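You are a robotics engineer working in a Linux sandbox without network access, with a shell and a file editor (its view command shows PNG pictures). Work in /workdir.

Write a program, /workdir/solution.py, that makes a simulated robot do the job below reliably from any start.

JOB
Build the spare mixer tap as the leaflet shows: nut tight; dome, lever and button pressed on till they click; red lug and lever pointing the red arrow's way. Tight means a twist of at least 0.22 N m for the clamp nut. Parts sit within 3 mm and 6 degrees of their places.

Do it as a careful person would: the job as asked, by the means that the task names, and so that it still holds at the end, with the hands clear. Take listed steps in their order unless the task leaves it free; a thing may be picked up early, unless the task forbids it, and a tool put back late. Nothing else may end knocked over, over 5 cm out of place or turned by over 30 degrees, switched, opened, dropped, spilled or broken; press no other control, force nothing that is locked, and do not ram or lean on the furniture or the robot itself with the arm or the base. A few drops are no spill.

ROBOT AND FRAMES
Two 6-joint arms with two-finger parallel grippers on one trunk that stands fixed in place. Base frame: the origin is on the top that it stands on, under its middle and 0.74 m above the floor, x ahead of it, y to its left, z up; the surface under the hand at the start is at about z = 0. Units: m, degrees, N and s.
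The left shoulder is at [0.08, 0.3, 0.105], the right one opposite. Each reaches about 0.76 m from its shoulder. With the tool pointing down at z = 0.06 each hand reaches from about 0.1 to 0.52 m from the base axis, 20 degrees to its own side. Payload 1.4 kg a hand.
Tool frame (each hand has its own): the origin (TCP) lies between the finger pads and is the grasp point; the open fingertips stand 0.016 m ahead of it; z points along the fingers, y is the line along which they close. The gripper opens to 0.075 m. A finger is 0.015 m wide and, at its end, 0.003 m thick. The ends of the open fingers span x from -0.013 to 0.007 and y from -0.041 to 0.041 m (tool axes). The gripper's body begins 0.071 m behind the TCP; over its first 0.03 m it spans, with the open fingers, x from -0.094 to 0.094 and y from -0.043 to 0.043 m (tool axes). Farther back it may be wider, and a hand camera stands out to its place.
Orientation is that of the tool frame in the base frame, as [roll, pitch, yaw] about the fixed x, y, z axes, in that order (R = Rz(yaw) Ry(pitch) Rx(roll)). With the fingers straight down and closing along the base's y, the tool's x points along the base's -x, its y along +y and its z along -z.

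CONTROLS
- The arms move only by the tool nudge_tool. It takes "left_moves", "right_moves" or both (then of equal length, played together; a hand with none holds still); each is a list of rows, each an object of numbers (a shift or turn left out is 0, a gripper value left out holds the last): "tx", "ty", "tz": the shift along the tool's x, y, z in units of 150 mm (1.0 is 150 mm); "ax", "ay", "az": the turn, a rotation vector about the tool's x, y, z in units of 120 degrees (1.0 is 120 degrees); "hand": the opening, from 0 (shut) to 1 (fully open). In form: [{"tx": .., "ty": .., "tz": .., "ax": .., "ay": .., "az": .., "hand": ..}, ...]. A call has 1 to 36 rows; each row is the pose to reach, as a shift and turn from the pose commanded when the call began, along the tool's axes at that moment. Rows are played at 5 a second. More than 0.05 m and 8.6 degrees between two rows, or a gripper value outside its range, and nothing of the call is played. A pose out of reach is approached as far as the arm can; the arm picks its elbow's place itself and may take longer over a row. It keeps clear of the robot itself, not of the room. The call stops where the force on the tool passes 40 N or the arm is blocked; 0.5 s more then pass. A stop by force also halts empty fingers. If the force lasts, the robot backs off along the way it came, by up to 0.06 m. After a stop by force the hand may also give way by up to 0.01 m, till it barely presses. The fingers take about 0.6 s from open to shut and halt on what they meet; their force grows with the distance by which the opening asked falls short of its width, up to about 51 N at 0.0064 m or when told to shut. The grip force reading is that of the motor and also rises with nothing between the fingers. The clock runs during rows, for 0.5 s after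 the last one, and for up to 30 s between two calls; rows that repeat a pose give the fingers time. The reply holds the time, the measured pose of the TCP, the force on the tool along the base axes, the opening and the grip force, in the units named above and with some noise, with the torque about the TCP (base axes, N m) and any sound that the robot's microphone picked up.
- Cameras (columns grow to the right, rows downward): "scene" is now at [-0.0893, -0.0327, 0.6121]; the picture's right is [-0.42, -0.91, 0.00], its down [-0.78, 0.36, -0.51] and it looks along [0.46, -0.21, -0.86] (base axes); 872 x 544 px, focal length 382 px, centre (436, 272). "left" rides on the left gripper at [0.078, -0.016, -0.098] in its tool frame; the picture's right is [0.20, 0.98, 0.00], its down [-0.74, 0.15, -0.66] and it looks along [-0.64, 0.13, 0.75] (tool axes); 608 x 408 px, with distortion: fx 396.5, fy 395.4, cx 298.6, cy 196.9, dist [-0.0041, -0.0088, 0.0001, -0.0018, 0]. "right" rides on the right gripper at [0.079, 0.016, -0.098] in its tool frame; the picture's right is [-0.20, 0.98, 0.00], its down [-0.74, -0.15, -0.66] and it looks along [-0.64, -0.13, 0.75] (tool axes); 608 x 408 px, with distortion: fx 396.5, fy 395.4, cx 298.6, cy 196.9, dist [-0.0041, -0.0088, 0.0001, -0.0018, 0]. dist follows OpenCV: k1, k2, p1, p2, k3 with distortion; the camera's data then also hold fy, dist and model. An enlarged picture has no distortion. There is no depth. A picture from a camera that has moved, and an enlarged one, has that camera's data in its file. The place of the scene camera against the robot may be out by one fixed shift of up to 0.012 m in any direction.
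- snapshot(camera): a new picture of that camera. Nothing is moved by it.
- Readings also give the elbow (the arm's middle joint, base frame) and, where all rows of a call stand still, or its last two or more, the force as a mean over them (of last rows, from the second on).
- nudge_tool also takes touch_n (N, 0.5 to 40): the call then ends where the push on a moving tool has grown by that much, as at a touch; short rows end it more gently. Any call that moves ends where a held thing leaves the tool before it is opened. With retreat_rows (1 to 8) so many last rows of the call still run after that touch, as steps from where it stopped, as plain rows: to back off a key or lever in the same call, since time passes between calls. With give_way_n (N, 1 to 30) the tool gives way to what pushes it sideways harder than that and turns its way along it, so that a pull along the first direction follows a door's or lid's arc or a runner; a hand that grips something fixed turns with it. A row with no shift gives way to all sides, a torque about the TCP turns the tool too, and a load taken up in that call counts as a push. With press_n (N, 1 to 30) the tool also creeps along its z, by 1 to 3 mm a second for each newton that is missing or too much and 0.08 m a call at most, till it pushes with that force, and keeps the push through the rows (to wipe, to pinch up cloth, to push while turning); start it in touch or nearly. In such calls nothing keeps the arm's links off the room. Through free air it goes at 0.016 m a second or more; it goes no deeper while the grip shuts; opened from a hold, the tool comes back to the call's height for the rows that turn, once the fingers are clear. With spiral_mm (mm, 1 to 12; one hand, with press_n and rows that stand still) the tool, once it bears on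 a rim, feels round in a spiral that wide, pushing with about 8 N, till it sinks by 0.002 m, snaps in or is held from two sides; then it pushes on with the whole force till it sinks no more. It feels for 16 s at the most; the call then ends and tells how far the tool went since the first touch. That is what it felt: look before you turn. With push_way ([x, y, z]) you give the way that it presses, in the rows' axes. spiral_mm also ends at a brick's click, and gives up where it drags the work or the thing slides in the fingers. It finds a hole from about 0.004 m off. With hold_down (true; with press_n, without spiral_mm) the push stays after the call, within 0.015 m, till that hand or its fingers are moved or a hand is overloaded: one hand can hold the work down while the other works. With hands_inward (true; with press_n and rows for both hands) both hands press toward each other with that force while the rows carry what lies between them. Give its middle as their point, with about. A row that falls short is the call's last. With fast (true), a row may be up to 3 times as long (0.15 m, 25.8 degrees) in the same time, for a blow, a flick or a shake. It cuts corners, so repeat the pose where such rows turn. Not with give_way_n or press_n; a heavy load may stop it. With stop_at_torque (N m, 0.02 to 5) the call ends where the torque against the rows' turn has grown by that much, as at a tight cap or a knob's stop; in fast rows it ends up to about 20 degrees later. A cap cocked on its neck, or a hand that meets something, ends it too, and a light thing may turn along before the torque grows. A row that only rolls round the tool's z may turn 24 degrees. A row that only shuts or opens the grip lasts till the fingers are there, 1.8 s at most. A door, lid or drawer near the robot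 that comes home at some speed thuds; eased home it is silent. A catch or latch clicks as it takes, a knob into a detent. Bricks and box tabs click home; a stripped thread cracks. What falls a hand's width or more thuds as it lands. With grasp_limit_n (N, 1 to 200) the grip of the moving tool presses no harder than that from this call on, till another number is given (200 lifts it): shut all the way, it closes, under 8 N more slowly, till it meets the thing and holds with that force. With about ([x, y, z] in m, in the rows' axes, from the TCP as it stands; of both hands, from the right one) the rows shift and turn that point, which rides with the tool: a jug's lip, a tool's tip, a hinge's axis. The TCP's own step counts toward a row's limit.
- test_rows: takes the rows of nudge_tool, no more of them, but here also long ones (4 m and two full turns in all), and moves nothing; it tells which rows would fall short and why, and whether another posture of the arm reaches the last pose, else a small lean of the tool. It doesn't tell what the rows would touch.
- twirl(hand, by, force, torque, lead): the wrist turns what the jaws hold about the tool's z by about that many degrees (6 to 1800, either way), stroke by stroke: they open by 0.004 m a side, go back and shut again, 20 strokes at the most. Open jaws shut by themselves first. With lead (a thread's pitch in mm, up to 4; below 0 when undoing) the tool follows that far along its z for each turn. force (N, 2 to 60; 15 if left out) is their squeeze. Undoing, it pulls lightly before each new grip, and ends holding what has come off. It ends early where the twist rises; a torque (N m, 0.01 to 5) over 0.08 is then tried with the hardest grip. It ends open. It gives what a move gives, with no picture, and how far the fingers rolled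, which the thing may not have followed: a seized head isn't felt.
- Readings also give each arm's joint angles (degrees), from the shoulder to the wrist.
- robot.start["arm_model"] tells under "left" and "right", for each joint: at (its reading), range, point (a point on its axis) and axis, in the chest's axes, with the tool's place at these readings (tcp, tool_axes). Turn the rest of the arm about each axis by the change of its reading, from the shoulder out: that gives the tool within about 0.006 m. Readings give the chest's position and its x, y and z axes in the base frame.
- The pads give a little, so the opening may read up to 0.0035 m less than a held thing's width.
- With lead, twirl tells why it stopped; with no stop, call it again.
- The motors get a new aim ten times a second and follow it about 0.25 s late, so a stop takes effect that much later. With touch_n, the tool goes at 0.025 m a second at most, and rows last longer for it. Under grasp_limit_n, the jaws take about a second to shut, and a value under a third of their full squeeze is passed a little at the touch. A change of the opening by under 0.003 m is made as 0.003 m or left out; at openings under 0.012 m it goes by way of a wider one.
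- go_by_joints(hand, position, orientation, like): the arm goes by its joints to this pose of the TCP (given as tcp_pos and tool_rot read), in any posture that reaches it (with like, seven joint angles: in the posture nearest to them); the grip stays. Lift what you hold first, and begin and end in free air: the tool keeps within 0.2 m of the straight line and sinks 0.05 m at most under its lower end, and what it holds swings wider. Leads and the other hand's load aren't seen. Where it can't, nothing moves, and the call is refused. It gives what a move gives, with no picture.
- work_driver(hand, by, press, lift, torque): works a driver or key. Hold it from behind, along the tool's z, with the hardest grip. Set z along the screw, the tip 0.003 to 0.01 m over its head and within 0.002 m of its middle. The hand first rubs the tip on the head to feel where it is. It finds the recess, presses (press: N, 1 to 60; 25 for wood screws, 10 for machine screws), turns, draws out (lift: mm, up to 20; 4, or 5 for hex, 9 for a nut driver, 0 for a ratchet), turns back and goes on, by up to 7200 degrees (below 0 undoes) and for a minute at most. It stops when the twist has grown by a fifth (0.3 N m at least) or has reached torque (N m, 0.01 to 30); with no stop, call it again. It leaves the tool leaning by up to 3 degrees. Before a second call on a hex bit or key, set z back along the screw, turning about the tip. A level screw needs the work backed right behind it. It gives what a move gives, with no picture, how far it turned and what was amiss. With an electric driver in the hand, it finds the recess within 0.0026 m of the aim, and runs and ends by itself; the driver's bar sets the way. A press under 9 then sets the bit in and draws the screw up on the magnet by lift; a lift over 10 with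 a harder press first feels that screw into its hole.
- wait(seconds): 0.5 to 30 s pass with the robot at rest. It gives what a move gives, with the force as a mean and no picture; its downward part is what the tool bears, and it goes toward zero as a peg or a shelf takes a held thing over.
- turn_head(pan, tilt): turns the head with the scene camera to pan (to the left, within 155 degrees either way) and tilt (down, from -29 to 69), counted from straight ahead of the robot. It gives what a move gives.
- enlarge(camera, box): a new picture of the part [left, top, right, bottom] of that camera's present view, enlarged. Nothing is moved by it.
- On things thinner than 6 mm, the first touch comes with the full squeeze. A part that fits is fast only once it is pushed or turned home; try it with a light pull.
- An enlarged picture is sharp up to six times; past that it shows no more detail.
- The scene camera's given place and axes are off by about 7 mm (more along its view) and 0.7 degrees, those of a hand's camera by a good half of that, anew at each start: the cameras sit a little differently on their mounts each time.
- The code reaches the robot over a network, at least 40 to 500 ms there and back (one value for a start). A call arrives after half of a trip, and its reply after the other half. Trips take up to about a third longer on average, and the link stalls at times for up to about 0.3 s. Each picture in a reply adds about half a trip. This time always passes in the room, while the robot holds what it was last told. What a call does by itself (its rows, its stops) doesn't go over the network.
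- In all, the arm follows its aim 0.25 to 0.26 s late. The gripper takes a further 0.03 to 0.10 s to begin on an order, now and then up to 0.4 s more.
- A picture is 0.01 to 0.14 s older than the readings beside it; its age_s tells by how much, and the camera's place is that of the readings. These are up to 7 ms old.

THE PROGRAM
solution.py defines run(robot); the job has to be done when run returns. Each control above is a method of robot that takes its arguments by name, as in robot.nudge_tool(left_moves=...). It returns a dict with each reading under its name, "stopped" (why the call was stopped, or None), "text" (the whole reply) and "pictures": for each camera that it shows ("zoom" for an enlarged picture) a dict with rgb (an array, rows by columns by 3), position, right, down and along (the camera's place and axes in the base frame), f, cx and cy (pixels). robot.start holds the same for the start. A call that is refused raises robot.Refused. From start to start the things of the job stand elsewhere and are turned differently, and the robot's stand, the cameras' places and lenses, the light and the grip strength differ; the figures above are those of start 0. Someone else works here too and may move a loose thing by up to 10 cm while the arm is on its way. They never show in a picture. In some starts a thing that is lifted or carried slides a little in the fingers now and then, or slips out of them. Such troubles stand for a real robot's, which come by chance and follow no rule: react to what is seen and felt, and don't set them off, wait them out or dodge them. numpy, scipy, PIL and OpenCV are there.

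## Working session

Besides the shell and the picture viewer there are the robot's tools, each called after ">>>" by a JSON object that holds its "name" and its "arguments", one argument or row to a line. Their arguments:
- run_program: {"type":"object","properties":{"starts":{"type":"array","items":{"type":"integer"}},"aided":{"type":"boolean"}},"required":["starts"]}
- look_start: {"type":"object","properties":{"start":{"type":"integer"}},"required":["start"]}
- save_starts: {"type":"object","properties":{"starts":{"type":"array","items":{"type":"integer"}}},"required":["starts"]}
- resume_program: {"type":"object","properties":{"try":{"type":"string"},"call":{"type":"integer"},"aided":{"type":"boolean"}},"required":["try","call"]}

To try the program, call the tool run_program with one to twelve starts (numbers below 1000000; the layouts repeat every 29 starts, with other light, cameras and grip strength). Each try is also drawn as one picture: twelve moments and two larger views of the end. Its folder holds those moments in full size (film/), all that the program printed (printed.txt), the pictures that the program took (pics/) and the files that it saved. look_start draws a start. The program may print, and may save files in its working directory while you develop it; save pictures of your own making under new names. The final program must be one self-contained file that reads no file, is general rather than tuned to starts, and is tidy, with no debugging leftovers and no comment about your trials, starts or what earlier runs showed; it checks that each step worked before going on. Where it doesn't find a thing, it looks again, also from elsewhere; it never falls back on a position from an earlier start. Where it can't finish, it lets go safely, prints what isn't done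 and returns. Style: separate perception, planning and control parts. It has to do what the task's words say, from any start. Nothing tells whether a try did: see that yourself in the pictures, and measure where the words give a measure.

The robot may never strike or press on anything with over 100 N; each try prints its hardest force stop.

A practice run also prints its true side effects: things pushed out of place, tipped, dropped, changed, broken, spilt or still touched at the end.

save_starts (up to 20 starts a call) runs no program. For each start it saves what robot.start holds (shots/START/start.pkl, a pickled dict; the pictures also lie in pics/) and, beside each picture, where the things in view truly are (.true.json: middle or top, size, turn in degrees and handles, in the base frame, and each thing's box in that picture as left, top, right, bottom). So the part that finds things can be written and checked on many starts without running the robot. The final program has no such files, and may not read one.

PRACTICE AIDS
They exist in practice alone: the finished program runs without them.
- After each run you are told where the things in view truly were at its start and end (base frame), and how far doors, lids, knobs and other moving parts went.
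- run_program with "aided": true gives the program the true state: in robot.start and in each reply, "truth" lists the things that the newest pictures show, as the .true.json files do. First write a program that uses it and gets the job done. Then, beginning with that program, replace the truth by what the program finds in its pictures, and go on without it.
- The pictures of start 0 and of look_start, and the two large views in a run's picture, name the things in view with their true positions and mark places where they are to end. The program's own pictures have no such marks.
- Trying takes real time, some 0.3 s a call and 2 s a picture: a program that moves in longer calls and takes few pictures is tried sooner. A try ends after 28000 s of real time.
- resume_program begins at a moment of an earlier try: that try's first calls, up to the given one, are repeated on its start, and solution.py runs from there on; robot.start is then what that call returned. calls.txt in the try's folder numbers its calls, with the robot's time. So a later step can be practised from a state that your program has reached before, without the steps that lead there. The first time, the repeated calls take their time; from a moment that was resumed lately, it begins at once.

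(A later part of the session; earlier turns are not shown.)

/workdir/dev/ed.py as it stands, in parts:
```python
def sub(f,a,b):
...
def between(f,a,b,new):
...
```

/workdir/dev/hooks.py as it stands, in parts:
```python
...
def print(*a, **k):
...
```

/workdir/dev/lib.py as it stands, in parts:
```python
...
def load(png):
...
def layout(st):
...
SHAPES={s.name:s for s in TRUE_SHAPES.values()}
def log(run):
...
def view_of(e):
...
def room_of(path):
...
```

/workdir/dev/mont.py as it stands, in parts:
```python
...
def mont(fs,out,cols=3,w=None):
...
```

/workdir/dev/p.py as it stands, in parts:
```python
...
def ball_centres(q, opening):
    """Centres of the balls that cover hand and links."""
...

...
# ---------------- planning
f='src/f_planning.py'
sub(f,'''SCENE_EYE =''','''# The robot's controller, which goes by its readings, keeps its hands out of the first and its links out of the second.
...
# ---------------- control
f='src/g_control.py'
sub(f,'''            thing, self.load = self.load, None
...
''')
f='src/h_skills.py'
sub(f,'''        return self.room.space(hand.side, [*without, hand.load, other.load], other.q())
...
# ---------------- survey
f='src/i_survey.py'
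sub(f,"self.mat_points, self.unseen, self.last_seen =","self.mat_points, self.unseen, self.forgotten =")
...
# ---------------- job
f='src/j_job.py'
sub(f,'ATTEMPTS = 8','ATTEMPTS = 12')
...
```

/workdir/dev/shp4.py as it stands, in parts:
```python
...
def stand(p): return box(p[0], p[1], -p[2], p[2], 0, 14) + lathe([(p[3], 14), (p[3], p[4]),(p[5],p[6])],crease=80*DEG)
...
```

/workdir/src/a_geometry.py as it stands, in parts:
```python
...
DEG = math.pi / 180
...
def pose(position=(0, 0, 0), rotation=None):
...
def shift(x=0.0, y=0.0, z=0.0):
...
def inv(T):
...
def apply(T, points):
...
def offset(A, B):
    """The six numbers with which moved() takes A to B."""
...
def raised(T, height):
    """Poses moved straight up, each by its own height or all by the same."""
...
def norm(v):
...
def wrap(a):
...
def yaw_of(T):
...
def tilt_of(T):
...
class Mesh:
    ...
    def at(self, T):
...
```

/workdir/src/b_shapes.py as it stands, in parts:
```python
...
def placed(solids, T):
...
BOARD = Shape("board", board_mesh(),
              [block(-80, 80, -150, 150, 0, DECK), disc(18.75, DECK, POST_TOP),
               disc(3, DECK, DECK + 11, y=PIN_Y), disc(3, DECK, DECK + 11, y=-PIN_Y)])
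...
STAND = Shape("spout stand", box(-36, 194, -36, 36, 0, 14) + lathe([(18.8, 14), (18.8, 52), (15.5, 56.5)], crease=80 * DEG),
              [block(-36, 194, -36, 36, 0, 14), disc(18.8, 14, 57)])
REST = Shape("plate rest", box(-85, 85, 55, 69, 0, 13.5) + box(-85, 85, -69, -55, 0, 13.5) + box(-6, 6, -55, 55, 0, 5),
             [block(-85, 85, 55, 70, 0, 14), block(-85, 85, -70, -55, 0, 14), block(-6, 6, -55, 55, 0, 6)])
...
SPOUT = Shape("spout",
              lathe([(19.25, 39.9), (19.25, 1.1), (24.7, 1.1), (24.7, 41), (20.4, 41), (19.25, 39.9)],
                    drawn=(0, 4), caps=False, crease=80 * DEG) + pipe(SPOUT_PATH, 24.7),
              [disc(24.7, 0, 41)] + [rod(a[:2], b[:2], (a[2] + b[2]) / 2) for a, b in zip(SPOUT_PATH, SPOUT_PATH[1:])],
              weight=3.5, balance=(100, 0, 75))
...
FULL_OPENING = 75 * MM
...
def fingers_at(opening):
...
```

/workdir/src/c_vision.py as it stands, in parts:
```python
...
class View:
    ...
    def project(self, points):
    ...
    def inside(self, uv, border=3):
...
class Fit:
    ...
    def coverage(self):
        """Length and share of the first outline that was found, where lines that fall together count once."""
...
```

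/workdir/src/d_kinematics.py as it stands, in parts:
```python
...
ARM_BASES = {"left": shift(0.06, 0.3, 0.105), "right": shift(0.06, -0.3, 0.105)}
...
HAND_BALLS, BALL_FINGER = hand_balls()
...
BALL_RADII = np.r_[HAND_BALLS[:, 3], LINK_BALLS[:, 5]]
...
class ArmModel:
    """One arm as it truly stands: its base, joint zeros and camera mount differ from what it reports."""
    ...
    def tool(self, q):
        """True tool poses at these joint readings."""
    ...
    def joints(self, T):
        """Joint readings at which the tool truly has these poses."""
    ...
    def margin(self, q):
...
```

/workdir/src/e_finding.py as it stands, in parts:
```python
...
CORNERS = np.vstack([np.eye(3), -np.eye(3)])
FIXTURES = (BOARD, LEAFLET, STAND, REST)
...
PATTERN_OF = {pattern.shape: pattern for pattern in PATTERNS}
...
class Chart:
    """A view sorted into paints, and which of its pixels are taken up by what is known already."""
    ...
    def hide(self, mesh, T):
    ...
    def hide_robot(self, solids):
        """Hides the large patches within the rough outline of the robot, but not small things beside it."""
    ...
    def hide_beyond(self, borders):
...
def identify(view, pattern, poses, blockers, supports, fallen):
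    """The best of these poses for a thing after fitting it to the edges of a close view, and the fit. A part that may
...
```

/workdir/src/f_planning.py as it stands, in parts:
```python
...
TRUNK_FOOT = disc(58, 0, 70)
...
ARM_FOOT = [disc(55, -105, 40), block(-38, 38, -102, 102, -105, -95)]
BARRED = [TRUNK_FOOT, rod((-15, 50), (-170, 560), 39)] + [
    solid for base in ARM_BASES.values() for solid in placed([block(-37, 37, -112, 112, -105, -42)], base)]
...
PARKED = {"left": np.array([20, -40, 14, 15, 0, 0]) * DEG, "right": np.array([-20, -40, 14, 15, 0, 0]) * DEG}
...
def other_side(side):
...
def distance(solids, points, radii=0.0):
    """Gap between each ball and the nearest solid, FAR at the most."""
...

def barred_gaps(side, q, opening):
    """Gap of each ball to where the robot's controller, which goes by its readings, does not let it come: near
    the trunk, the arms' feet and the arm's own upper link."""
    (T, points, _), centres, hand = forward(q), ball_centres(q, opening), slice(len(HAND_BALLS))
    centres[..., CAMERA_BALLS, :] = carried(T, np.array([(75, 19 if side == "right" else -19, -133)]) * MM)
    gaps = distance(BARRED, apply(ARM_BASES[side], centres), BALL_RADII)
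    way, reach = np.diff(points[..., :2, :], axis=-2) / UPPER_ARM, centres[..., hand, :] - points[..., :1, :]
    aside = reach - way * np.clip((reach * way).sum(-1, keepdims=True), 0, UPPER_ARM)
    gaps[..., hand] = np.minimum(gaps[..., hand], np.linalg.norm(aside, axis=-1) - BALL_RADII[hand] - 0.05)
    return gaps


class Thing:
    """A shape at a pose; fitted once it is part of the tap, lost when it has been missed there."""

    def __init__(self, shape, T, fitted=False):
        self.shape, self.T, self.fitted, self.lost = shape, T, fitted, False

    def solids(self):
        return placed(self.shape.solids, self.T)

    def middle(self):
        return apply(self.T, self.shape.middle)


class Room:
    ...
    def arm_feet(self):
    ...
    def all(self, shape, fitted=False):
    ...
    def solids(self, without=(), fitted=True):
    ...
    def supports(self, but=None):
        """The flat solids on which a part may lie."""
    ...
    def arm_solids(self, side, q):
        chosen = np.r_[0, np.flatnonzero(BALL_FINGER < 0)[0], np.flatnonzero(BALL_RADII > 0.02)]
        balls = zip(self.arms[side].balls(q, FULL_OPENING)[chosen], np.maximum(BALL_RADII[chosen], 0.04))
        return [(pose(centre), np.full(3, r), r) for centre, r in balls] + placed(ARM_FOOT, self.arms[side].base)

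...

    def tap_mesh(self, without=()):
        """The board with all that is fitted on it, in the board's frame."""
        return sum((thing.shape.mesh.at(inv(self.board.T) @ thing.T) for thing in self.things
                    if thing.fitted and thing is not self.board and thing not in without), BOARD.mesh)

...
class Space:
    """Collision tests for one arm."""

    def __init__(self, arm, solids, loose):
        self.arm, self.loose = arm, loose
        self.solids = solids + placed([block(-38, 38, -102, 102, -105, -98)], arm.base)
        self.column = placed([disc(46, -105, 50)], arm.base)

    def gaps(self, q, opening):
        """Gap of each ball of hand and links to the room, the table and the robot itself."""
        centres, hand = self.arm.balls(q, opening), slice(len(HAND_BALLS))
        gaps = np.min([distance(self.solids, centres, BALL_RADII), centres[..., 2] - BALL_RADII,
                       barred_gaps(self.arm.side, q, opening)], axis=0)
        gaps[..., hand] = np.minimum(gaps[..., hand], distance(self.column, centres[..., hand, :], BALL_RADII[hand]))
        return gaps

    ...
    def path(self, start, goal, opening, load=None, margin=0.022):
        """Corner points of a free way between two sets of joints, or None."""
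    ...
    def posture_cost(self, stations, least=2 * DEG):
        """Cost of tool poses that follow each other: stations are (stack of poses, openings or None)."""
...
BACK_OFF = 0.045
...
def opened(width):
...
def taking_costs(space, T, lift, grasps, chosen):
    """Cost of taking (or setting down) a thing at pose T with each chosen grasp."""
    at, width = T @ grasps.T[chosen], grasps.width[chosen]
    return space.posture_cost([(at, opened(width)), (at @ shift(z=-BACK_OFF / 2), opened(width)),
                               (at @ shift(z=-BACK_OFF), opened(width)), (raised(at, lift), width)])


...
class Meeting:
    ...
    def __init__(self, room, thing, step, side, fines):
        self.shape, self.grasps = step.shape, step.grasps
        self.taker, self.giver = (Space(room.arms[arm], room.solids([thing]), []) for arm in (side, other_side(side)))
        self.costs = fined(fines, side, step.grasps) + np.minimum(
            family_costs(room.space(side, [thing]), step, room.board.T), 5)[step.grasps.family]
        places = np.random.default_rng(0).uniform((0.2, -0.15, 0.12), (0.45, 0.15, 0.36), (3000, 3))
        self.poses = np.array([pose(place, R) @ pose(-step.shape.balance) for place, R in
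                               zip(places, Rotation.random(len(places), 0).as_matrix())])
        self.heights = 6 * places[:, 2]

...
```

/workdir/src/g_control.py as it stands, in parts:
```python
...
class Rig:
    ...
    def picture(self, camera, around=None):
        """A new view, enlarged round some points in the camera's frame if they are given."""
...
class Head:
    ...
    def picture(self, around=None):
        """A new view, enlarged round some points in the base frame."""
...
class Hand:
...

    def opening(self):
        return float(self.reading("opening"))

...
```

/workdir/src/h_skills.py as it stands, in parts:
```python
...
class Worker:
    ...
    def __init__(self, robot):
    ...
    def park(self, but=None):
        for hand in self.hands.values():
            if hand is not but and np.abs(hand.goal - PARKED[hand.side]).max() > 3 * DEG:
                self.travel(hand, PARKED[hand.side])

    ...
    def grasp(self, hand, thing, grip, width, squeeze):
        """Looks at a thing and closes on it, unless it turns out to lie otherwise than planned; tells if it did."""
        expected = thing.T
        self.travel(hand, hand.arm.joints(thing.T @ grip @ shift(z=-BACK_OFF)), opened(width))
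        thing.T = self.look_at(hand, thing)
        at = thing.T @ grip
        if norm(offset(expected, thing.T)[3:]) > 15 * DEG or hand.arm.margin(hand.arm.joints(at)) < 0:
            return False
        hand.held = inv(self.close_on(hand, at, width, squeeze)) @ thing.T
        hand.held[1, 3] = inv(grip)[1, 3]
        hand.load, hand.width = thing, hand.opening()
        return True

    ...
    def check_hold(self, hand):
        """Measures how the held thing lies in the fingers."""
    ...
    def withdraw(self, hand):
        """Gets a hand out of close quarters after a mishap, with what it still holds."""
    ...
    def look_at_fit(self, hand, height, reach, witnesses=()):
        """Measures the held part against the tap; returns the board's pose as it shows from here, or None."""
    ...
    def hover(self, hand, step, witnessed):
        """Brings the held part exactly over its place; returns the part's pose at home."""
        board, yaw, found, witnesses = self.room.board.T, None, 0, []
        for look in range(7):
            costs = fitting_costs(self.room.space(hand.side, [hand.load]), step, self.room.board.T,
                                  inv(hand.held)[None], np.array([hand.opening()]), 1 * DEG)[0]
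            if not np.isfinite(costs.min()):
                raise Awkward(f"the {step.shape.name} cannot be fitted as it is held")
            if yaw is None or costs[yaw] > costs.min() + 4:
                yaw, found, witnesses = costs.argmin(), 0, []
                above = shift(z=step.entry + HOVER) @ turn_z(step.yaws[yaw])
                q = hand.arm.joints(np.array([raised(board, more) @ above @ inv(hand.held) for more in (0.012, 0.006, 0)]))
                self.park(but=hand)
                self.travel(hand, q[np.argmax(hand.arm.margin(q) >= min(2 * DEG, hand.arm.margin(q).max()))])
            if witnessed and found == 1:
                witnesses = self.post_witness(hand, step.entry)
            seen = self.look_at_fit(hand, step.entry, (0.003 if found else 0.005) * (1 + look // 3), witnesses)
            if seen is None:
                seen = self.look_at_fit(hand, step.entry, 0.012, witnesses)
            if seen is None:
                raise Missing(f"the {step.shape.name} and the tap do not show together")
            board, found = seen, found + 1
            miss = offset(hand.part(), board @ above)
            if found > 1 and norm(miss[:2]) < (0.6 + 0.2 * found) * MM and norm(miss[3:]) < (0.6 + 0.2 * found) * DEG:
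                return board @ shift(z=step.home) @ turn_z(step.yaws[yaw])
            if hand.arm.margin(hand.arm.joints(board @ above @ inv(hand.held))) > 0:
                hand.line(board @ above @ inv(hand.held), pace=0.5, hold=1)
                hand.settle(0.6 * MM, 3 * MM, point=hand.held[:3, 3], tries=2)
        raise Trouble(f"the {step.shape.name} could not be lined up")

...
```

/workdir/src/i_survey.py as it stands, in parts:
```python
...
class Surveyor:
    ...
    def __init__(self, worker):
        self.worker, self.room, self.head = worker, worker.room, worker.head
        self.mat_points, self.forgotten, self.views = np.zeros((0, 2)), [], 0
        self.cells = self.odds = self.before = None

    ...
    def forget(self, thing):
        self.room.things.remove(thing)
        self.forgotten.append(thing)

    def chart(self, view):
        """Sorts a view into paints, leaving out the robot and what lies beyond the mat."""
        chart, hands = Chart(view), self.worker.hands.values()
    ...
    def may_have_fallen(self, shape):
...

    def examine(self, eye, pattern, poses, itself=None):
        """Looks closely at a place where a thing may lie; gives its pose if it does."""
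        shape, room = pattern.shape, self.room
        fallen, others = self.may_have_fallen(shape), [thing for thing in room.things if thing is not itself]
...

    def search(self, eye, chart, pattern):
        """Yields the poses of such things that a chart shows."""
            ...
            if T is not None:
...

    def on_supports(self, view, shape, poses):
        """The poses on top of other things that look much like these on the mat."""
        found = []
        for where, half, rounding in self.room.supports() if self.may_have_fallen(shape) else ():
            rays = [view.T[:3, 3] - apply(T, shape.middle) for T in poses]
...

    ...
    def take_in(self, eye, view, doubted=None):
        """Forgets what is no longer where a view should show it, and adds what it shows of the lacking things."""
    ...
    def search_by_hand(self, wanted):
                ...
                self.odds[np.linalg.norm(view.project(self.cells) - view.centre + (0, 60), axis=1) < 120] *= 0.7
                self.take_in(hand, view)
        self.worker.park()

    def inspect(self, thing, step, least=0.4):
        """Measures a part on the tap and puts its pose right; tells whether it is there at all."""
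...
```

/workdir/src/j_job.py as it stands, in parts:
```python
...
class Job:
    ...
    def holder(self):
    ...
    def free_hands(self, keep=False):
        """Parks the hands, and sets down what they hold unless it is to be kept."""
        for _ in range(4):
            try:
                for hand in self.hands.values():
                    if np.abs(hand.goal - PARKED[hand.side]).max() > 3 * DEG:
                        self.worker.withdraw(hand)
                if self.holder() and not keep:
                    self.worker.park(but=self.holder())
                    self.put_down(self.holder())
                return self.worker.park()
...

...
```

View /tmp/m.jpg

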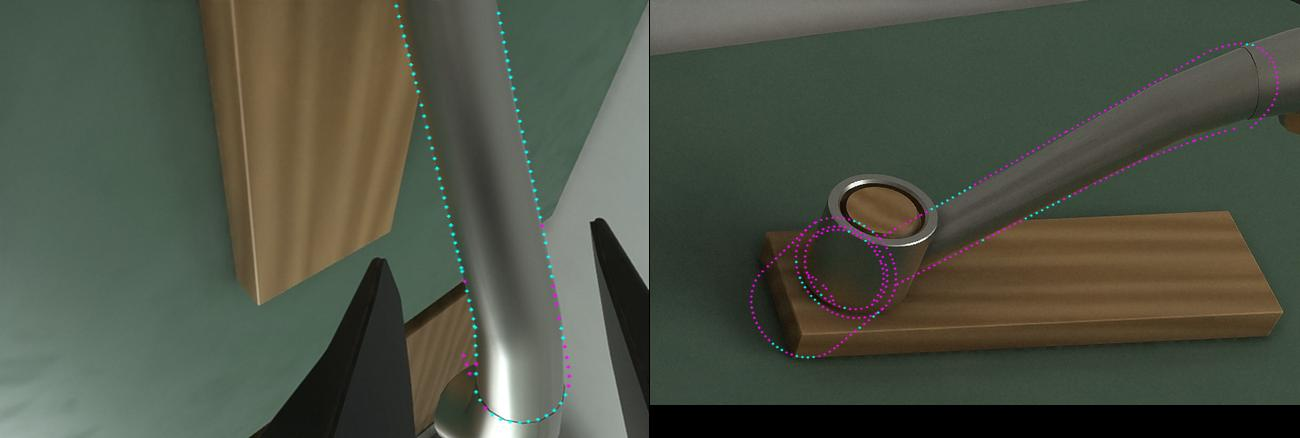

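```bash
cd /workdir/dev; cat > sh2.py <<'E'
from lib import *
for st in range(29):
    ts=layout(st);sp=[t for t in ts if t.shape is SPOUT];sd=[t for t in ts if t.shape is STAND]
    if sp and sd:
        R=inv(sd[0].T)@sp[0].T;print(st,(sp[0].T[:3,3]*1e3).round(),'yaw %.0f tilt %.0f'%(yaw_of(sp[0].T)/DEG,tilt_of(sp[0].T)/DEG),(R[:3,3]*1e3).round(),'%.0f'%(yaw_of(R)/DEG))
    else: print(st,len(sp),len(sd),[(t.T[:3,3]*1e3).round() for t in sp+sd])
E
python sh2.py; grep -n "STAND\b" ../src/b_shapes.py | head; sed -n 1,20p ../runs/038_start112/out.txt | cut -c1-170; grep -h "front spout [0-9]" ../runs/03[5-8]_*/out.txt | awk '$1+0==0' | grep -E "^\[[0-9]{1,2} " | cut -c1-100 | sort -k5 -n | head -60
```

```text
0 [ 374. -550.   11.] yaw -64 tilt 30 [134. -79.  11.] 26
1 [ 402. -129.   22.] yaw 22 tilt 33 [ 47. -97.  22.] 83
2 [ 438. -301.   10.] yaw 96 tilt 25 [269. -17.  10.] -176
3 [ 521. -346.   10.] yaw 104 tilt 25 [230.  68.  10.] -166
4 [ 472. -244.   21.] yaw -76 tilt 90 [118.  45.  21.] 22
5 [462. -52.  17.] yaw -69 tilt 2 [-2. -0. 17.] -0
6 [ 387. -561.   23.] yaw -24 tilt 33 [145. -66.  23.] 66
7 [ 492. -385.   10.] yaw 88 tilt 25 [250.  71.  10.] -162
8 [ 378. -216.   17.] yaw -90 tilt 2 [-3.  0. 17.] -0
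9 [ 475. -412.   17.] yaw -86 tilt 2 [-2. -0. 17.] 0
10 [ 249. -117.   10.] yaw -18 tilt 25 [  12. -188.   10.] 74
11 [ 440. -217.   17.] yaw -92 tilt 2 [-2.  0. 17.] 0
12 [ 516. -388.   14.] yaw -179 tilt 31 [125. 131.  14.] -105
13 [ 629. -110.   19.] yaw 162 tilt 32 [119.  94.  19.] -129
14 [505.  -1.  17.] yaw -80 tilt 2 [-3. -0. 17.] 0
15 [ 566. -212.   11.] yaw -59 tilt 30 [-0. 64. 11.] 17
16 [384.  61.  11.] yaw 43 tilt 30 [-180.  -74.   11.] 178
17 [ 594. -423.    9.] yaw 106 tilt 15 [198.  79.   9.] -162
18 [517. -38.  17.] yaw -114 tilt 2 [-2.  1. 17.] 0
19 [ 333. -350.   11.] yaw -98 tilt 30 [ 134. -120.   11.] -8
20 [ 479. -224.   17.] yaw -93 tilt 2 [-2.  0. 17.] -0
21 [ 642. -267.   10.] yaw -174 tilt 25 [-10. 164.  10.] -72
22 [ 579. -217.   14.] yaw -171 tilt 31 [ 15. 136.  14.] -82
23 [ 442. -130.   17.] yaw -90 tilt 2 [-3. -0. 17.] 1
24 [ 519. -215.   11.] yaw -119 tilt 30 [66. 82. 11.] -26
25 1 0 [array([ 514., -431.,   17.])]
26 [ 461. -404.   10.] yaw 102 tilt 25 [208.  90.  10.] -148
27 [ 365. -249.   11.] yaw -3 tilt 30 [ 208. -123.   11.] 87
28 [ 542. -137.   17.] yaw -111 tilt 2 [-2.  0. 17.] 0
133:STAND = Shape("spout stand", box(-36, 194, -36, 36, 0, 14) + lathe([(18.8, 14), (18.8, 52), (15.5, 56.5)], crease=80 * DEG),
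   [1 5s] travel miss [-2.39 -0.07  1.98  0.49 -0.24  0.34] F [-0.2  0.4  0.1] M [0.01 0.   0.01] op 75.0 0.0
   [2 10s] travel miss [ 0.21  1.37  0.28  0.06 -0.23  0.11] F [-0.9  0.1  0.3] M [ 0.    0.03 -0.01] op 75.0 0.1
[5 12s] front board 0.95 493 [ 310.95 -192.96   -3.03] -176 1 [-4.05 -5.96 -3.03 -0.66  0.13 -3.12]
[7 12s] board 0.94 558 [-6.62 -0.3   4.79 -0.06  0.56 -0.37]
[9 12s] front leaflet 0.75 391 [ 594.81 -115.38    4.22] 1 1 [3.81 2.62 4.22 1.06 0.22 0.79]
[10 12s] front spout stand 0.77 308 [ 511.28 -437.6     5.83] -96 1 [2.96 1.08 5.83 0.59 0.18 1.02]
[11 12s] front plate rest 0.44 178 [258.11 103.24  -2.73] 115 0 [ 3.11  2.24 -2.73  0.15 -0.35  2.86]
[12 12s] front deck plate 0.97 402 [238.82 145.7   10.24] 115 0 [ 4.82  2.7  -3.76  0.39 -0.31  2.93]
[13 12s] front gasket 0.92 383 [275.88  61.37  14.42] 115 0 [-3.12 -3.63  0.42 -0.19 -0.03  2.93]
[14 12s] front spout 0.40 96 [ 514.33 -423.87   10.23] -72 30 [ 5.57  4.97 -2.07  0.86 -4.54 -5.63]
[15 12s] front clamp nut 0.90 340 [ 440.13 -144.82    6.79] 0 0 [-6.87  3.18  6.79 -0.04 -0.09  0.  ]
[16 12s] front cartridge 0.79 253 [ 262.41 -659.17    4.09] -150 0 [-2.94 -4.95  4.09 -0.44  0.05 -0.19]
[17 12s] front button 0.98 175 [ 205.86 -634.98   -1.99] 0 0 [ 1.86 -0.98 -1.99 -0.2  -0.02  0.  ]
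[18 12s] front lever 0.75 265 [ 382.18 -516.39   -3.68] 122 0 [ 0.66  1.29 -3.68 -0.2   0.3   1.93]
[19 12s] front dome 0.58 211 [ 159.11 -427.     -0.12] 0 2 [-2.89  3.   -0.12  1.69 -0.01  0.  ]
[20 12s] front bearing ring 0.87 355 [ 251.58 -401.05   11.39] -0 0 [-6.42  7.95 11.39 -0.09  0.1  -0.  ]
[21 12s] front bearing ring 0.83 342 [ 135.36 -222.64   12.56] -0 0 [-2.64  3.36 12.56 -0.19  0.4  -0.  ]
== survey [21 12s] lack [] 540 63
   [22 28s] travel miss [ 0.19  0.5  -0.52 -0.33  0.2  -0.33] F [-0.3 -0.6  0.4] M [-0.01 -0.02 -0.02] op 75.0 0.0
   [23 28s] fingers miss [ 0.19  0.5  -0.52 -0.33  0.2  -0.33] F [-0.2  0.2  1. ] M [ 0.   -0.02  0.03] op 75.0 0.1
[14 11s] front spout 0.27 82 [ 492.52 -467.88   18.19] 72 91 [ 1.35 -0.04 -6.81 -0.89  1.1  -3.25]
[14 10s] front spout 0.28 95 [ 569.6  -350.37   15.1 ] 121 32 [ 1.02 -0.3   2.8  -0.46 -3.2   2.16]
[14 12s] front spout 0.40 96 [ 514.33 -423.87   10.23] -72 30 [ 5.57  4.97 -2.07  0.86 -4.54 -5.63]
[14 11s] front spout 0.53 179 [482.91  12.35  25.4 ] -72 13 [-22.12  -3.31   7.4   -7.55   3.54  -3.
[14 10s] front spout 0.71 228 [ 509.09 -259.12   28.32] -174 89 [-3.76  6.8   3.32 -2.88 -4.19  3.  
[14 11s] front spout 0.74 243 [ 588.49 -420.14   11.72] 106 16 [-3.47  0.23 -6.28  1.78  7.94  7.62]
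[14 11s] front spout 0.76 256 [533.67 -34.91  18.38] -115 1 [-12.26   4.47   4.38   1.16  -0.51   4.
[14 11s] front spout 0.79 244 [ 563.96 -202.9    15.11] -59 31 [-10.46   7.03   2.81   0.84  -0.1   
[14 11s] front spout 0.82 243 [ 372.33 -544.27   17.97] -63 31 [-4.09  4.65  5.67  0.91 -0.09 -3.35]
[15 11s] front spout 0.82 276 [ 384.97 -222.26   19.26] -91 1 [-11.03   3.89   5.26   1.19   0.53  -
[15 10s] front spout 0.83 277 [ 447.35 -135.71   21.19] -90 1 [-11.65   0.44   7.19   1.45  -0.26  -
[17 11s] front spout 0.83 255 [ 373.61 -239.82   16.21] -4 31 [-10.23   4.18   3.91  -0.68   0.68  -
[14 11s] front spout 0.84 286 [ 539.65 -133.64   20.06] -111 2 [-11.44   5.89   6.06   1.72  -0.45  
[14 11s] front spout 0.85 256 [ 393.24 -558.46   25.29] -25 33 [ 1.4  14.29 12.99 -1.1   3.99 -1.42]
[14 11s] front spout 0.86 293 [ 525.74 -350.26   16.33] 104 25 [-1.23 -5.6  -1.67 -7.7  -2.71 -8.63]
[14 11s] front spout 0.86 300 [ 654.98 -263.46   13.81] -174 25 [-13.28   5.81   1.51  -0.71   4.51 
[14 11s] front spout 0.86 301 [ 467.3  -398.05   15.51] 102 25 [-8.43  7.21  3.21  4.5   0.46  4.3 ]
[17 11s] front spout 0.87 268 [ 397.98 -127.43   26.36] 21 33 [-20.86   3.81  14.06  -2.51   2.14  -
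[14 11s] front spout 0.88 286 [ 480.55 -239.53   21.07] -94 1 [-13.4    5.34   7.07   1.08   0.17   
[14 11s] front spout 0.88 295 [ 519.63 -204.39   16.79] -119 30 [-9.95  5.54  4.49  0.51 -0.04  1.04
[14 12s] front spout 0.88 294 [ 435.97 -306.38   14.51] 95 25 [-8.03  3.79  2.21  4.9   0.17  5.51]
[17 11s] front spout 0.88 306 [452.82 -58.24  17.98] -70 1 [-10.09   3.3    3.98   0.93   0.99  -2.3
[14 11s] front spout 0.90 276 [373.45  65.51  18.71] 43 31 [-11.19  -3.13   6.41  -0.76   0.59  -2.3
[14 11s] front spout 0.90 276 [373.78  65.64  18.28] 43 31 [-13.85  -3.     5.98  -0.79   0.59  -2.3
[14 11s] front spout 0.90 293 [ 327.17 -334.84   18.32] -97 31 [-4.56  8.9   6.02  1.07  0.09  0.85]
[14 10s] front spout 0.91 304 [ 577.53 -218.9    17.29] -171 31 [-6.73  5.37  4.99  0.61 -0.82  1.16
```

```bash
cd /workdir/dev; cat > sv1.py <<'E'
from lib import *
import re
for d in sorted(glob.glob('../runs/0[23][0-9]_start*')):
    fs=sorted(glob.glob(d+'/state_*gasket.pkl'))
    if not fs: continue
    st=int(re.search(r'start(\d+)',d).group(1));W=pickle.load(open(fs[0],'rb'))['world']['things']
    tr=layout(st%29);B=[t for t in tr if t.shape is BOARD][0].T;Bk=[t[1] for t in W if t[0]=='board'][0]
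    C=B@inv(Bk);bad=[]
    if norm(offset(B,Bk)[:3])>.03: C=np.eye(4)
    for n,T,f in W:
        c=[t for t in tr if t.shape.name==n]
        if not c or n in('board',): continue
        sh=SHAPES[n];t=min(c,key=lambda t:norm(t.middle()-apply(C@T,sh.middle)));dm=norm(t.middle()-apply(C@T,sh.middle))*1e3
        dy=abs(wrap(yaw_of(C@T)-yaw_of(t.T)))/DEG if n in('spout','lever','cartridge','spout stand') else 0
        dt=abs(tilt_of(T)-tilt_of(t.T))/DEG
        if (dm>12 or dy>7 or dt>6) and not(n=='spout' and tilt_of(t.T)>60*DEG) : bad.append('%s %.0fmm y%.0f t%.0f'%(n,dm,dy,dt))
    if bad: print(d[8:],st%29,bad)
E
python sv1.py
```

```text
022_start47 18 ['plate rest 682mm y0 t0', 'gasket 25mm y0 t0', 'deck plate 27mm y0 t0']
022_start56 27 ['cartridge 2mm y179 t0']
022_start58 0 ['bearing ring 335mm y0 t0']
024_start83 25 ['cartridge 3mm y179 t0', 'dome 200mm y0 t13']
024_start85 27 ['cartridge 2mm y179 t0']
024_start87 0 ['bearing ring 335mm y0 t0']
029_start97 10 ['cartridge 5mm y180 t0']
038_start112 25 ['spout 33mm y23 t21']
038_start114 27 ['cartridge 2mm y179 t0']
038_start116 0 ['bearing ring 334mm y0 t0']
038_start119 3 ['leaflet 16mm y0 t0', 'spout stand 15mm y1 t0', 'plate rest 17mm y0 t0', 'deck plate 17mm y0 t0', 'gasket 17mm y0 t0', 'spout 13mm y0 t0', 'clamp nut 14mm y0 t0', 'cartridge 15mm y1 t0', 'button 15mm y0 t0', 'lever 14mm y0 t0', 'dome 15mm y0 t0', 'bearing ring 15mm y0 t0', 'bearing ring 15mm y0 t0']
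```

```bash
cd /workdir/dev; cat > sh3.py <<'E'
from lib import *
L=log(sys.argv[1]);n=int(sys.argv[2])
es=[x for x in L if x['n']<n and x['name']=='snapshot' and x['args']['camera']=='scene'];e=es[-1];v=view_of(e)
W=[x for x in L if x['n']==n][0]['world'];room,st=room_of(sys.argv[1]+'*/state_*gasket.pkl')
v.T=[x for x in L if x['n']==n][0]['C']
ch=Chart(v)
arms={s:ArmModel(s,np.eye(4)) for s in ARM_BASES};room.arms=arms
ch.hide_robot([TRUNK_FOOT]+[s for a in arms for s in room.arm_solids(a,PARKED[a])]);ch.hide_beyond(room.mat)
for a in arms: ch.hide(fingers_at(.075),arms[a].tool(PARKED[a]))
for nme,T,f in W['things']:
    if SHAPES[nme] not in(STAND,REST): ch.hide(SHAPES[nme].mesh,T)
for (poses,s),_ in zip(ch.search(PATTERN_OF[SPOUT]),range(4)):
    print('%.2f'%s,[((T[:3,3]*1e3).round(),round(yaw_of(T)/DEG),round(tilt_of(T)/DEG)) for T in poses])
a=v.rgb.copy();b=np.dstack([ch.paints['grey']*255,ch.paints['mat']*120,ch.hidden*255]).astype(np.uint8)
mont([a,b],'/tmp/m.jpg',2,760)
E
python sh3.py 038_start112 14
```

```text
0.82 [(array([ 560., -561.,   14.]), 135, 0), (array([ 570., -569.,   18.]), 128, 17), (array([ 509., -429.,   12.]), -67, 30), (array([ 581., -610.,   20.]), 133, 52), (array([ 496., -436.,   20.]), -80, 52), (array([ 577., -612.,   25.]), 151, 92), (array([ 600., -597.,   25.]), 81, 92)]
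0.77 [(array([ 536., -510.,   14.]), 135, 0), (array([ 546., -512.,   18.]), 128, 17), (array([ 342., -500.,   20.]), -13, 52), (array([ 342., -507.,   25.]), -31, 92)]
0.75 [(array([ 586., -604.,   14.]), 142, 0), (array([ 524., -446.,   18.]), -83, 17), (array([ 528., -451.,   12.]), -75, 30), (array([ 590., -631.,   20.]), 133, 52), (array([ 521., -469.,   20.]), -88, 52), (array([ 546., -471.,   25.]), -36, 92), (array([ 523., -458.,   25.]), -106, 92)]
0.73 [(array([ 374., -495.,   14.]), 135, 0), (array([ 367., -488.,   18.]), 135, 17), (array([ 232., -384.,   12.]), -38, 30), (array([ 238., -376.,   20.]), -25, 52), (array([ 225., -398.,   20.]), -50, 52), (array([ 251., -372.,   25.]), -14, 92), (array([ 229., -413.,   25.]), -69, 92)]
```

View /tmp/m.jpg

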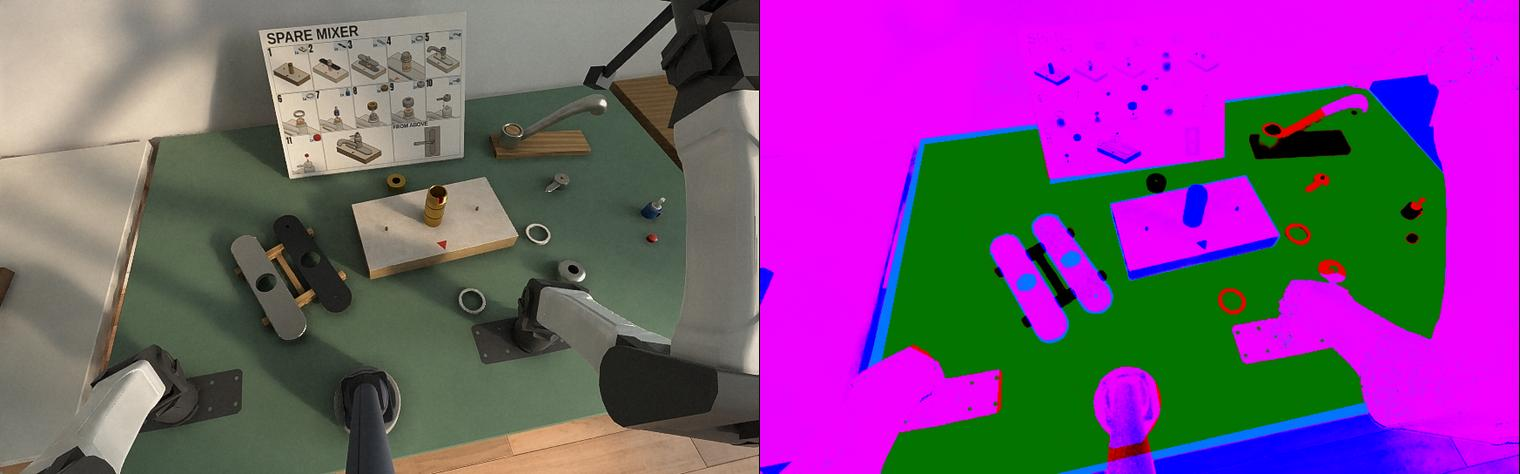

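```bash
cd /workdir; rm -rf src_c15; cp -r src src_c15; cat > /tmp/e1.py <<'E'
import sys; sys.path.insert(0,'dev')
from ed import *
S='src/i_survey.py'
sub(S,'''        self.mat_points, self.forgotten, self.views = np.zeros((0, 2)), [], 0
''','''        self.mat_points, self.forgotten, self.doubts, self.views = np.zeros((0, 2)), [], [], 0
''')
sub(S,'''        self.forgotten.append(thing)

''','''        self.forgotten.append(thing)
        self.doubts.append(thing)

''')
between(S,'''    def examine(self, eye''','''    def search(self, eye''','''    def plausible(self, eye, thing, others):
        """Whether a part can lie there: neither in the table, nor in another part or the robot's feet; and the scene
        camera is not believed where it has twice shown that part in vain."""
        middle, room = thing.middle(), self.room
        misleading = sum(old.shape is thing.shape and norm(old.middle() - middle) < 0.015 for old in self.doubts) > 1
        return (apply(thing.T, thing.shape.mesh.vertices)[:, 2].min() > -0.005 and not (misleading and eye is self.head)
                and distance([TRUNK_FOOT, *room.arm_feet()], middle[None] * (1, 1, 0))[0] > min(thing.shape.radius / 2, 0.012)
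                and all(norm(other.middle() - middle) > 0.014 or other.fitted or other.shape in FIXTURES for other in others))

    def examine(self, eye, pattern, poses, itself=None):
        """Looks closely at a place where a thing may lie; gives its pose if it does."""
        shape, room = pattern.shape, self.room
        fallen, others = self.may_have_fallen(shape), [thing for thing in room.things if thing is not itself]
        view = eye.picture(np.vstack([apply(T, shape.skin) + (0.03 if fallen else 0.015) * way
                                      for T in poses for way in CORNERS]))
        blockers = view.fingers + [(thing.shape.mesh, inv(view.T) @ thing.T) for thing in others]
        T, fit = identify(view, pattern, poses, blockers, room.supports(itself), fallen)
        shown = fit.support > pattern.least and fit.count > 60
        if fallen and shape is not SPOUT and tilt_of(T) > 3 * DEG:
            shown &= min(fit.support, fit.coverage()[1]) > 0.6
        if shape not in FIXTURES:
            shown &= view.inside(view.project(apply(T, shape.mesh.vertices))).mean() > 0.6
            shown &= self.plausible(eye, Thing(shape, T), others)
        return T if shown else None

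''')
sub(S,'''        """The poses on top of other things that look much like these on the mat."""
        found = []
''','''        """The poses on top of other things that look much like these on the mat, and the spout's on its peg."""
        pegs = [raised(stand.T, PEG_SEAT) for stand in self.room.all(STAND) if shape is SPOUT]
        found = [peg for peg in pegs if min(norm(apply(peg - T, shape.middle)) for T in poses) < 0.15]
''')
sub(S,'''                self.take_in(hand, view)
        self.worker.park()
''','''                self.take_in(hand, view)
        self.doubts = []
        self.worker.park()
''')
E
grep -n "def apply" -A6 src/a_geometry.py; sed -n 95,186p src/b_shapes.py | cut -c1-170; cat dev/ed.py
```

```text
58:def apply(T, points):
59-    return np.asarray(points) @ T[:3, :3].T + T[:3, 3]
60-
61-
62-def carried(T, points):
63-    """The points (n x 3) under each pose of a stack."""
64-    return points @ np.swapaxes(T[..., :3, :3], -1, -2) + T[..., None, :3, 3]
    mesh = box(-80, 80, -150, 150, 4.3, DECK) + lathe(
        [(18.75, DECK), (18.75, 68.2), (18.75, 70.7), (18.75, 97.3), (18.75, 99.7), (18.75, 112.3), (17.8, 113.3),
         (17.8, 124.2), (16.5, POST_TOP), (14.9, POST_TOP), (14.3, 126.2), (14.3, 102)],
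        drawn=(1, 2, 3, 4, 10), crease=80 * DEG)
    for side in (-1, 1):
        mesh += box(13.8, 17.6, *sorted((side * 3.6, side * 6.0)), 113.1, 127.2)
        mesh += lathe([(2.77, DECK), (2.77, DECK + 6.7), (1.2, DECK + 10.7)], sides=12).at(shift(y=side * PIN_Y * MM))
    arrow = np.array([(53.5, -11, DECK + 0.1), (73.5, 0, DECK + 0.1), (53.5, 11, DECK + 0.1)]) * MM
    return mesh + Mesh(arrow, [(0, 1, 2)], [(0, 1), (1, 2), (0, 2)])


def lever_mesh():
    hub = lathe([(16.7, 0), (18, 1.2), (18, 17.2), (16.07, 21.4), (3.93, 22.3), (3.93, 25.7), (2.94, 27.4)],
                drawn=(3,), crease=70 * DEG)
    section = np.array([(-1, -1.65), (-0.9, -2.28), (0.9, -2.28), (1, -1.65), (1, 1.65), (0.9, 2.28), (-0.9, 2.28), (-1, 1.65)])
    loops = [np.c_[np.full(8, x), section * (half, 1)] * MM for x, half in ((0, 7.63), (49.4, 6.25), (54.8, 3.95))]
    socket = Mesh(np.array([(-3.6, -5.2, -0.05), (-3.6, 5.2, -0.05), (3.6, 5.2, -0.05), (3.6, -5.2, -0.05)]) * MM,
                  [(0, 1, 2), (0, 2, 3)], [(0, 1), (1, 2), (2, 3), (0, 3)])
    return hub + socket + loft(loops, crease=75 * DEG).at(HANDLE)


LEAFLET_FACE = shift(-91 * MM, 0, 5 * MM) @ turn_y(30 * DEG)


def leaflet_mesh():
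    """The leaning sheet with its printed frame, on its foot."""
    def frame(x, y, low, high):
        return Mesh(np.array([(x, y, low), (x, -y, low), (x, -y, high), (x, y, high)]) * MM,
                    [(0, 1, 2), (0, 2, 3)], [(0, 1), (1, 2), (2, 3), (0, 3)])

    return (frame(0, 210, 0, 297) + frame(-0.1, 201.5, 7, 267)).at(LEAFLET_FACE) + box(-96, 96, -210, 210, 0, 4)


BOARD = Shape("board", board_mesh(),
              [block(-80, 80, -150, 150, 0, DECK), disc(18.75, DECK, POST_TOP),
               disc(3, DECK, DECK + 11, y=PIN_Y), disc(3, DECK, DECK + 11, y=-PIN_Y)])
LEAFLET = Shape("leaflet", leaflet_mesh(),
                placed([block(-6, 30, -213, 213, -8, 300)], LEAFLET_FACE) + [block(-20, 98, -213, 213, 0, 150)])
STAND = Shape("spout stand", box(-36, 194, -36, 36, 0, 14) + lathe([(18.8, 14), (18.8, 52), (15.5, 56.5)], crease=80 * DEG),
              [block(-36, 194, -36, 36, 0, 14), disc(18.8, 14, 57)])
REST = Shape("plate rest", box(-85, 85, 55, 69, 0, 13.5) + box(-85, 85, -69, -55, 0, 13.5) + box(-6, 6, -55, 55, 0, 5),
             [block(-85, 85, 55, 70, 0, 14), block(-85, 85, -70, -55, 0, 14), block(-6, 6, -55, 55, 0, 6)])
GASKET = Shape("gasket",
               slab([(28, 127, 0), (28, 127, 4)]) + hole(19.4, 4) + hole(3.5, 4, y=PIN_Y) + hole(3.5, 4, y=-PIN_Y),
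               [block(-28, 28, -127, 127, 0, 4, 28)], weight=0.4)
PLATE = Shape("deck plate", slab([(27.5, 126, 0), (27.5, 126, 7.5), (26.6, 125.1, 10), (24.5, 123, 11)]) + hole(19.4, 11),
              [block(-27.5, 27.5, -126, 126, 0, 11, 27.5)], weight=1.5)
RING = Shape("bearing ring",
             lathe([(19, 7.2), (19, 0.9), (19.8, 0), (23.5, 0), (24, 0.6), (24, 7.5), (23.5, 8), (19.8, 8), (19, 7.2)],
                   drawn=(0, 5, 6, 7), caps=False, crease=60 * DEG),
             [disc(24, 0, 8)], balance=(0, 0, 4))
SPOUT = Shape("spout",
              lathe([(19.25, 39.9), (19.25, 1.1), (24.7, 1.1), (24.7, 41), (20.4, 41), (19.25, 39.9)],
                    drawn=(0, 4), caps=False, crease=80 * DEG) + pipe(SPOUT_PATH, 24.7),
              [disc(24.7, 0, 41)] + [rod(a[:2], b[:2], (a[2] + b[2]) / 2) for a, b in zip(SPOUT_PATH, SPOUT_PATH[1:])],
              weight=3.5, balance=(100, 0, 75))
CARTRIDGE = Shape("cartridge",
                  lathe([(11.9, 0), (13.8, 2.1), (13.8, 25.9), (9, 25.9), (9, 31.3), (8.4, 31.8)], crease=80 * DEG)
                  + box(-3.52, 3.52, -5, 5, 31.8, 51.6) + box(13.1, 16.95, -2.8, 2.8, 10, 21.9),
                  [disc(14, 0, 26.4), disc(9.1, 26.4, 31.8), block(-3.5, 3.5, -5.1, 5.1, 31.8, 51.5),
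                   block(13, 17.3, -2.9, 2.9, 9, 21)], weight=0.3, balance=(0, 0, 14))
NUT = Shape("clamp nut", lathe([(21.4, 0), (21.4, 16.6), (20.3, 17.7), (9.6, 17.7), (9.6, 13.7)],
                               drawn=(2, 3, 4), crease=80 * DEG) + bore(18.5),
            [disc(21.5, 0, 18)], weight=0.4, balance=(0, 0, 10))
DOME = Shape("dome", lathe([(24.8, 0), (25.25, 0.7), (25.25, 14.7), (24.8, 20.2), (21.1, 23.9), (16.9, 25.1), (9.9, 25.1),
                            (9.9, 20.3)], crease=80 * DEG) + bore(22.3),
             [disc(25, 0, 26)], weight=0.6, balance=(0, 0, 14))
LEVER = Shape("lever", lever_mesh(), [disc(18, 0, 22), disc(3.8, 22, 27.4)]
              + placed([block(0, 55, -7, 7, -2.4, 2.4)], HANDLE), weight=0.6, balance=(6, 0, 13))
BUTTON = Shape("button", lathe([(8.5, 0), (8.5, 8.2), (5, 9.9), (0.3, 10.5)], drawn=(1,), crease=80 * DEG) + bore(4.05),
               [disc(8.5, 0, 10.5)], balance=(0, 0, 5))

# Sections of a finger: z, back edge x, inner face y at the back and at the front, outer face y at the front.
FINGER_SECTIONS = [(-62.8, -95.4, 4.7, 3.8, 21.4), (-50, -93.2, 3.5, 3.1, 21.5), (-40, -57.1, 2.5, 2.5, 17.5),
                   (-28, -43.3, 1.2, 1.7, 12.6), (-16, -30.7, 0, 1, 7.55), (-6, -24, 0, 1, 5.07),
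                   (4, -17.1, 0, 1, 3.56), (16.4, -5.1, 0, 0.7, 1.3)]
FINGER_FRONT = 6.5
FINGERTIP = np.array([1.0, 0.0, 16.3]) * MM
FULL_OPENING = 75 * MM


def finger_mesh(side):
    loops = [np.array([(back, y_back, z), (FINGER_FRONT, y_front, z), (FINGER_FRONT, outer, z),
                       (back, min(outer, y_back + 10), z)]) for z, back, y_back, y_front, outer in FINGER_SECTIONS]
    return loft([(loop * (1, side, 1))[::side] * MM for loop in loops])


FINGERS = {side: finger_mesh(side) for side in (1, -1)}


def fingers_at(opening):
    return FINGERS[1].at(shift(y=opening / 2)) + FINGERS[-1].at(shift(y=-opening / 2))
def sub(f,a,b):
    f='/workdir/'+f;s=open(f).read();assert s.count(a)==1,(f,a,s.count(a));open(f,'w').write(s.replace(a,b))
def between(f,a,b,new):
    f='/workdir/'+f;s=open(f).read();assert s.count(a)==1,(f,a,s.count(a));i=s.index(a);j=s.index(b,i+1) if b else len(s);open(f,'w').write(s[:i]+new+s[j:])
```

```bash
cd /workdir; cat >> /tmp/e1.py <<'E'
sub(S,'''        pegs = [raised(stand.T, PEG_SEAT) for stand in self.room.all(STAND) if shape is SPOUT]
        found = [peg for peg in pegs if min(norm(apply(peg - T, shape.middle)) for T in poses) < 0.15]
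''','''        found = [raised(stand.T, 0.014) for stand in self.room.all(STAND) if shape is SPOUT
                 and min(norm(stand.middle() - apply(T, shape.middle)) for T in poses) < 0.15]
''')
P='src/f_planning.py'
sub(P,'''def barred_gaps(side, q, opening):
    """Gap of each ball to where the robot's controller, which goes by its readings, does not let it come: near
    the trunk, the arms' feet and the arm's own upper link."""
''','''def barred_gaps(side, q, opening, other_arm=()):
    """Gap of each ball to where the robot's controller, which goes by its readings, does not let it come: near
    the trunk, the arms' feet, the arm's own upper link and the other arm."""
''')
sub(P,'''distance(BARRED, apply(''','''distance([*BARRED, *other_arm], apply(''')
sub(P,'''class Thing:
''','''def ball_solids(centres):
    """Solids for an arm whose balls stand at these centres."""
    chosen = np.r_[0, np.flatnonzero(BALL_FINGER < 0)[0], np.flatnonzero(BALL_RADII > 0.02)]
    return [(pose(centre), np.full(3, r), r) for centre, r in zip(centres[chosen], np.maximum(BALL_RADII[chosen], 0.04))]


class Thing:
''')
between(P,'''        chosen = np.r_[0, np.flatnonzero(BALL_FINGER < 0)[0], np.flatnonzero(BALL_RADII > 0.02)]
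        balls = zip''','''    def tap_mesh''','''        return ball_solids(self.arms[side].balls(q, FULL_OPENING)) + placed(ARM_FOOT, self.arms[side].base)

    def space(self, side, without=(), other=None):
        """The free space of one arm, with the other one parked or at the given joints."""
        idle = other_side(side)
        others = self.arm_solids(idle, PARKED[idle] if other is None else other)
        as_read = [] if other is None else ball_solids(apply(ARM_BASES[idle], ball_centres(other, FULL_OPENING)))
        return Space(self.arms[side], self.solids(without) + others, self.solids(without, fitted=False) + others, as_read)

''')
sub(P,'''    def __init__(self, arm, solids, loose):
        self.arm, self.loose = arm, loose
''','''    def __init__(self, arm, solids, loose=(), barred=()):
        self.arm, self.loose, self.barred = arm, loose, barred
''')
sub(P,'''barred_gaps(self.arm.side, q, opening)]''','''barred_gaps(self.arm.side, q, opening, self.barred)]''')
sub(P,'''Space(room.arms[arm], room.solids([thing]), []) for''','''Space(room.arms[arm], room.solids([thing])) for''')
sub(P,'''    return space.posture_cost([(at, opened(width)), (at @ shift(z=-BACK_OFF / 2), opened(width)),
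                               (at @ shift(z=-BACK_OFF), opened(width)), (raised(at, lift), width)])
''','''    cost = space.posture_cost([(at, opened(width)), (at @ shift(z=-BACK_OFF / 2), opened(width)),
                               (at @ shift(z=-BACK_OFF), opened(width)), (raised(at, lift), width)])
    alive = np.isfinite(cost)
    gaps = barred_gaps(space.arm.side, space.arm.joints(at[alive]), opened(width[alive]))
    cost[alive] += 3 * np.clip(1 - gaps.min(-1) / 0.012, 0, 1)
    return cost
''')
J='src/j_job.py'
between(J,'''        for _ in range(4):
            try:
                for hand in self.hands.values():''','''                if self.holder() and not keep:''','''        for attempt in range(4):
            try:
                for hand in sorted(self.hands.values(), key=lambda hand: hand.load is None, reverse=attempt % 2 == 0):
                    if not hand.parked():
                        self.worker.withdraw(hand)
                        if hand.load is None and self.holder():
                            self.worker.park(but=self.holder())
''')
sub(J,'''                    self.worker.park(but=self.holder())
                    self.put_down''','''                    self.put_down''')
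sub('src/g_control.py','''    def opening(self):
''','''    def parked(self):
        return np.abs(self.goal - PARKED[self.side]).max() < 3 * DEG

    def opening(self):
''')
H='src/h_skills.py'
sub(H,'''            if hand is not but and np.abs(hand.goal - PARKED[hand.side]).max() > 3 * DEG:
''','''            if hand is not but and not hand.parked():
''')
sub(H,'''            if seen is None:
                seen = self.look_at_fit(hand, step.entry, 0.012, witnesses)
''','''            if seen is None:
                hand.held = self.check_hold(hand)
                seen = self.look_at_fit(hand, step.entry, 0.012, witnesses)
''') if False else None
sub(H,'''        if norm(offset(expected, thing.T)[3:]) > 15 * DEG or hand.arm.margin(hand.arm.joints(at)) < 0:
''','''        change = offset(expected, thing.T)
        if norm(change[:3]) > 0.025 or norm(change[3:]) > 15 * DEG or hand.arm.margin(hand.arm.joints(at)) < 0:
''')
E
python /tmp/e1.py; sed -n 25,45p src/j_job.py; cat dev/p.py | head -40 | cut -c1-200
```

```text
    def holder(self):
        return next((hand for hand in self.hands.values() if hand.load is not None), None)

    def free_hands(self, keep=False):
        """Parks the hands, and sets down what they hold unless it is to be kept."""
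        for attempt in range(4):
            try:
                for hand in sorted(self.hands.values(), key=lambda hand: hand.load is None, reverse=attempt % 2 == 0):
                    if not hand.parked():
                        self.worker.withdraw(hand)
                        if hand.load is None and self.holder():
                            self.worker.park(but=self.holder())
                if self.holder() and not keep:
                    self.put_down(self.holder())
                return self.worker.park()
            except Trouble as trouble:
                print(f"While clearing up, {trouble}.")

    def recover(self, trouble, step=None, keep=False):
        """Frees the hands after a mishap and looks round again, at need also with the hands' cameras."""
from ed import *
# ---------------- vision
f='src/c_vision.py'
sub(f,'''    each parameter is expected to lie from zero; blockers are (mesh, pose) that only hide things.
''','''    each parameter is expected to lie from zero; blockers are (mesh, pose) that only hide things, by view if
    there are several.
''')
sub(f,'''np.array(spread, float), list(blockers)
''','''np.array(spread, float), blockers
''')
sub(f,'''        traces = [Trace(view, mesh, T, [(m, W) for v, m, W in things if v is view and m is not mesh] + self.blockers)
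                  for view, mesh, T in things]
''','''        traces = [Trace(view, mesh, T, self.blockers[view] if isinstance(self.blockers, dict) else self.blockers)
                  for view, mesh, T in things]
''')
between(f,'\n    def doubt(self):',None,'')
f='src/e_locating.py'
sub(f,'slide(70 if rough else 30)','slide(95 if rough else 30)')
between(f,'def locate_held(','def locate_on_tap(','''class Sight:
    """A view of a hand: the tool's pose in the camera's frame, and what may hide the part in its fingers."""

    def __init__(self, view, tool, opening, blockers=()):
        self.view, self.tool, self.blockers = view, tool, [(fingers_at(opening), tool), *blockers]


def slid(held, x):
    """The pose in the tool's frame of a part that has moved between the pads."""
    pivot = pose(FINGERTIP * 0.6)
    return pivot @ twist(x) @ inv(pivot) @ held


def fit_held(sights, shape, held, spread, start):
    return Fit(lambda x: [(sight.view, shape.mesh, sight.tool @ slid(held, x)) for sight in sights], spread,
               {sight.view: sight.blockers for sight in sights}, start)


def locate_held(sight, shape, held, reach):
    """Pose in the tool's frame of a part between the fingers, and the fit."""
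    pixels = reach * sight.view.focal[0] / norm(sight.tool[:3, 3])
    spread = [0.003, 0.002, 0.003, 0.06, 0.12, 0.06] if shape is SPOUT else [reach / 2, 0.0005, reach / 2, 0.02, 0.12, 0.03]
```

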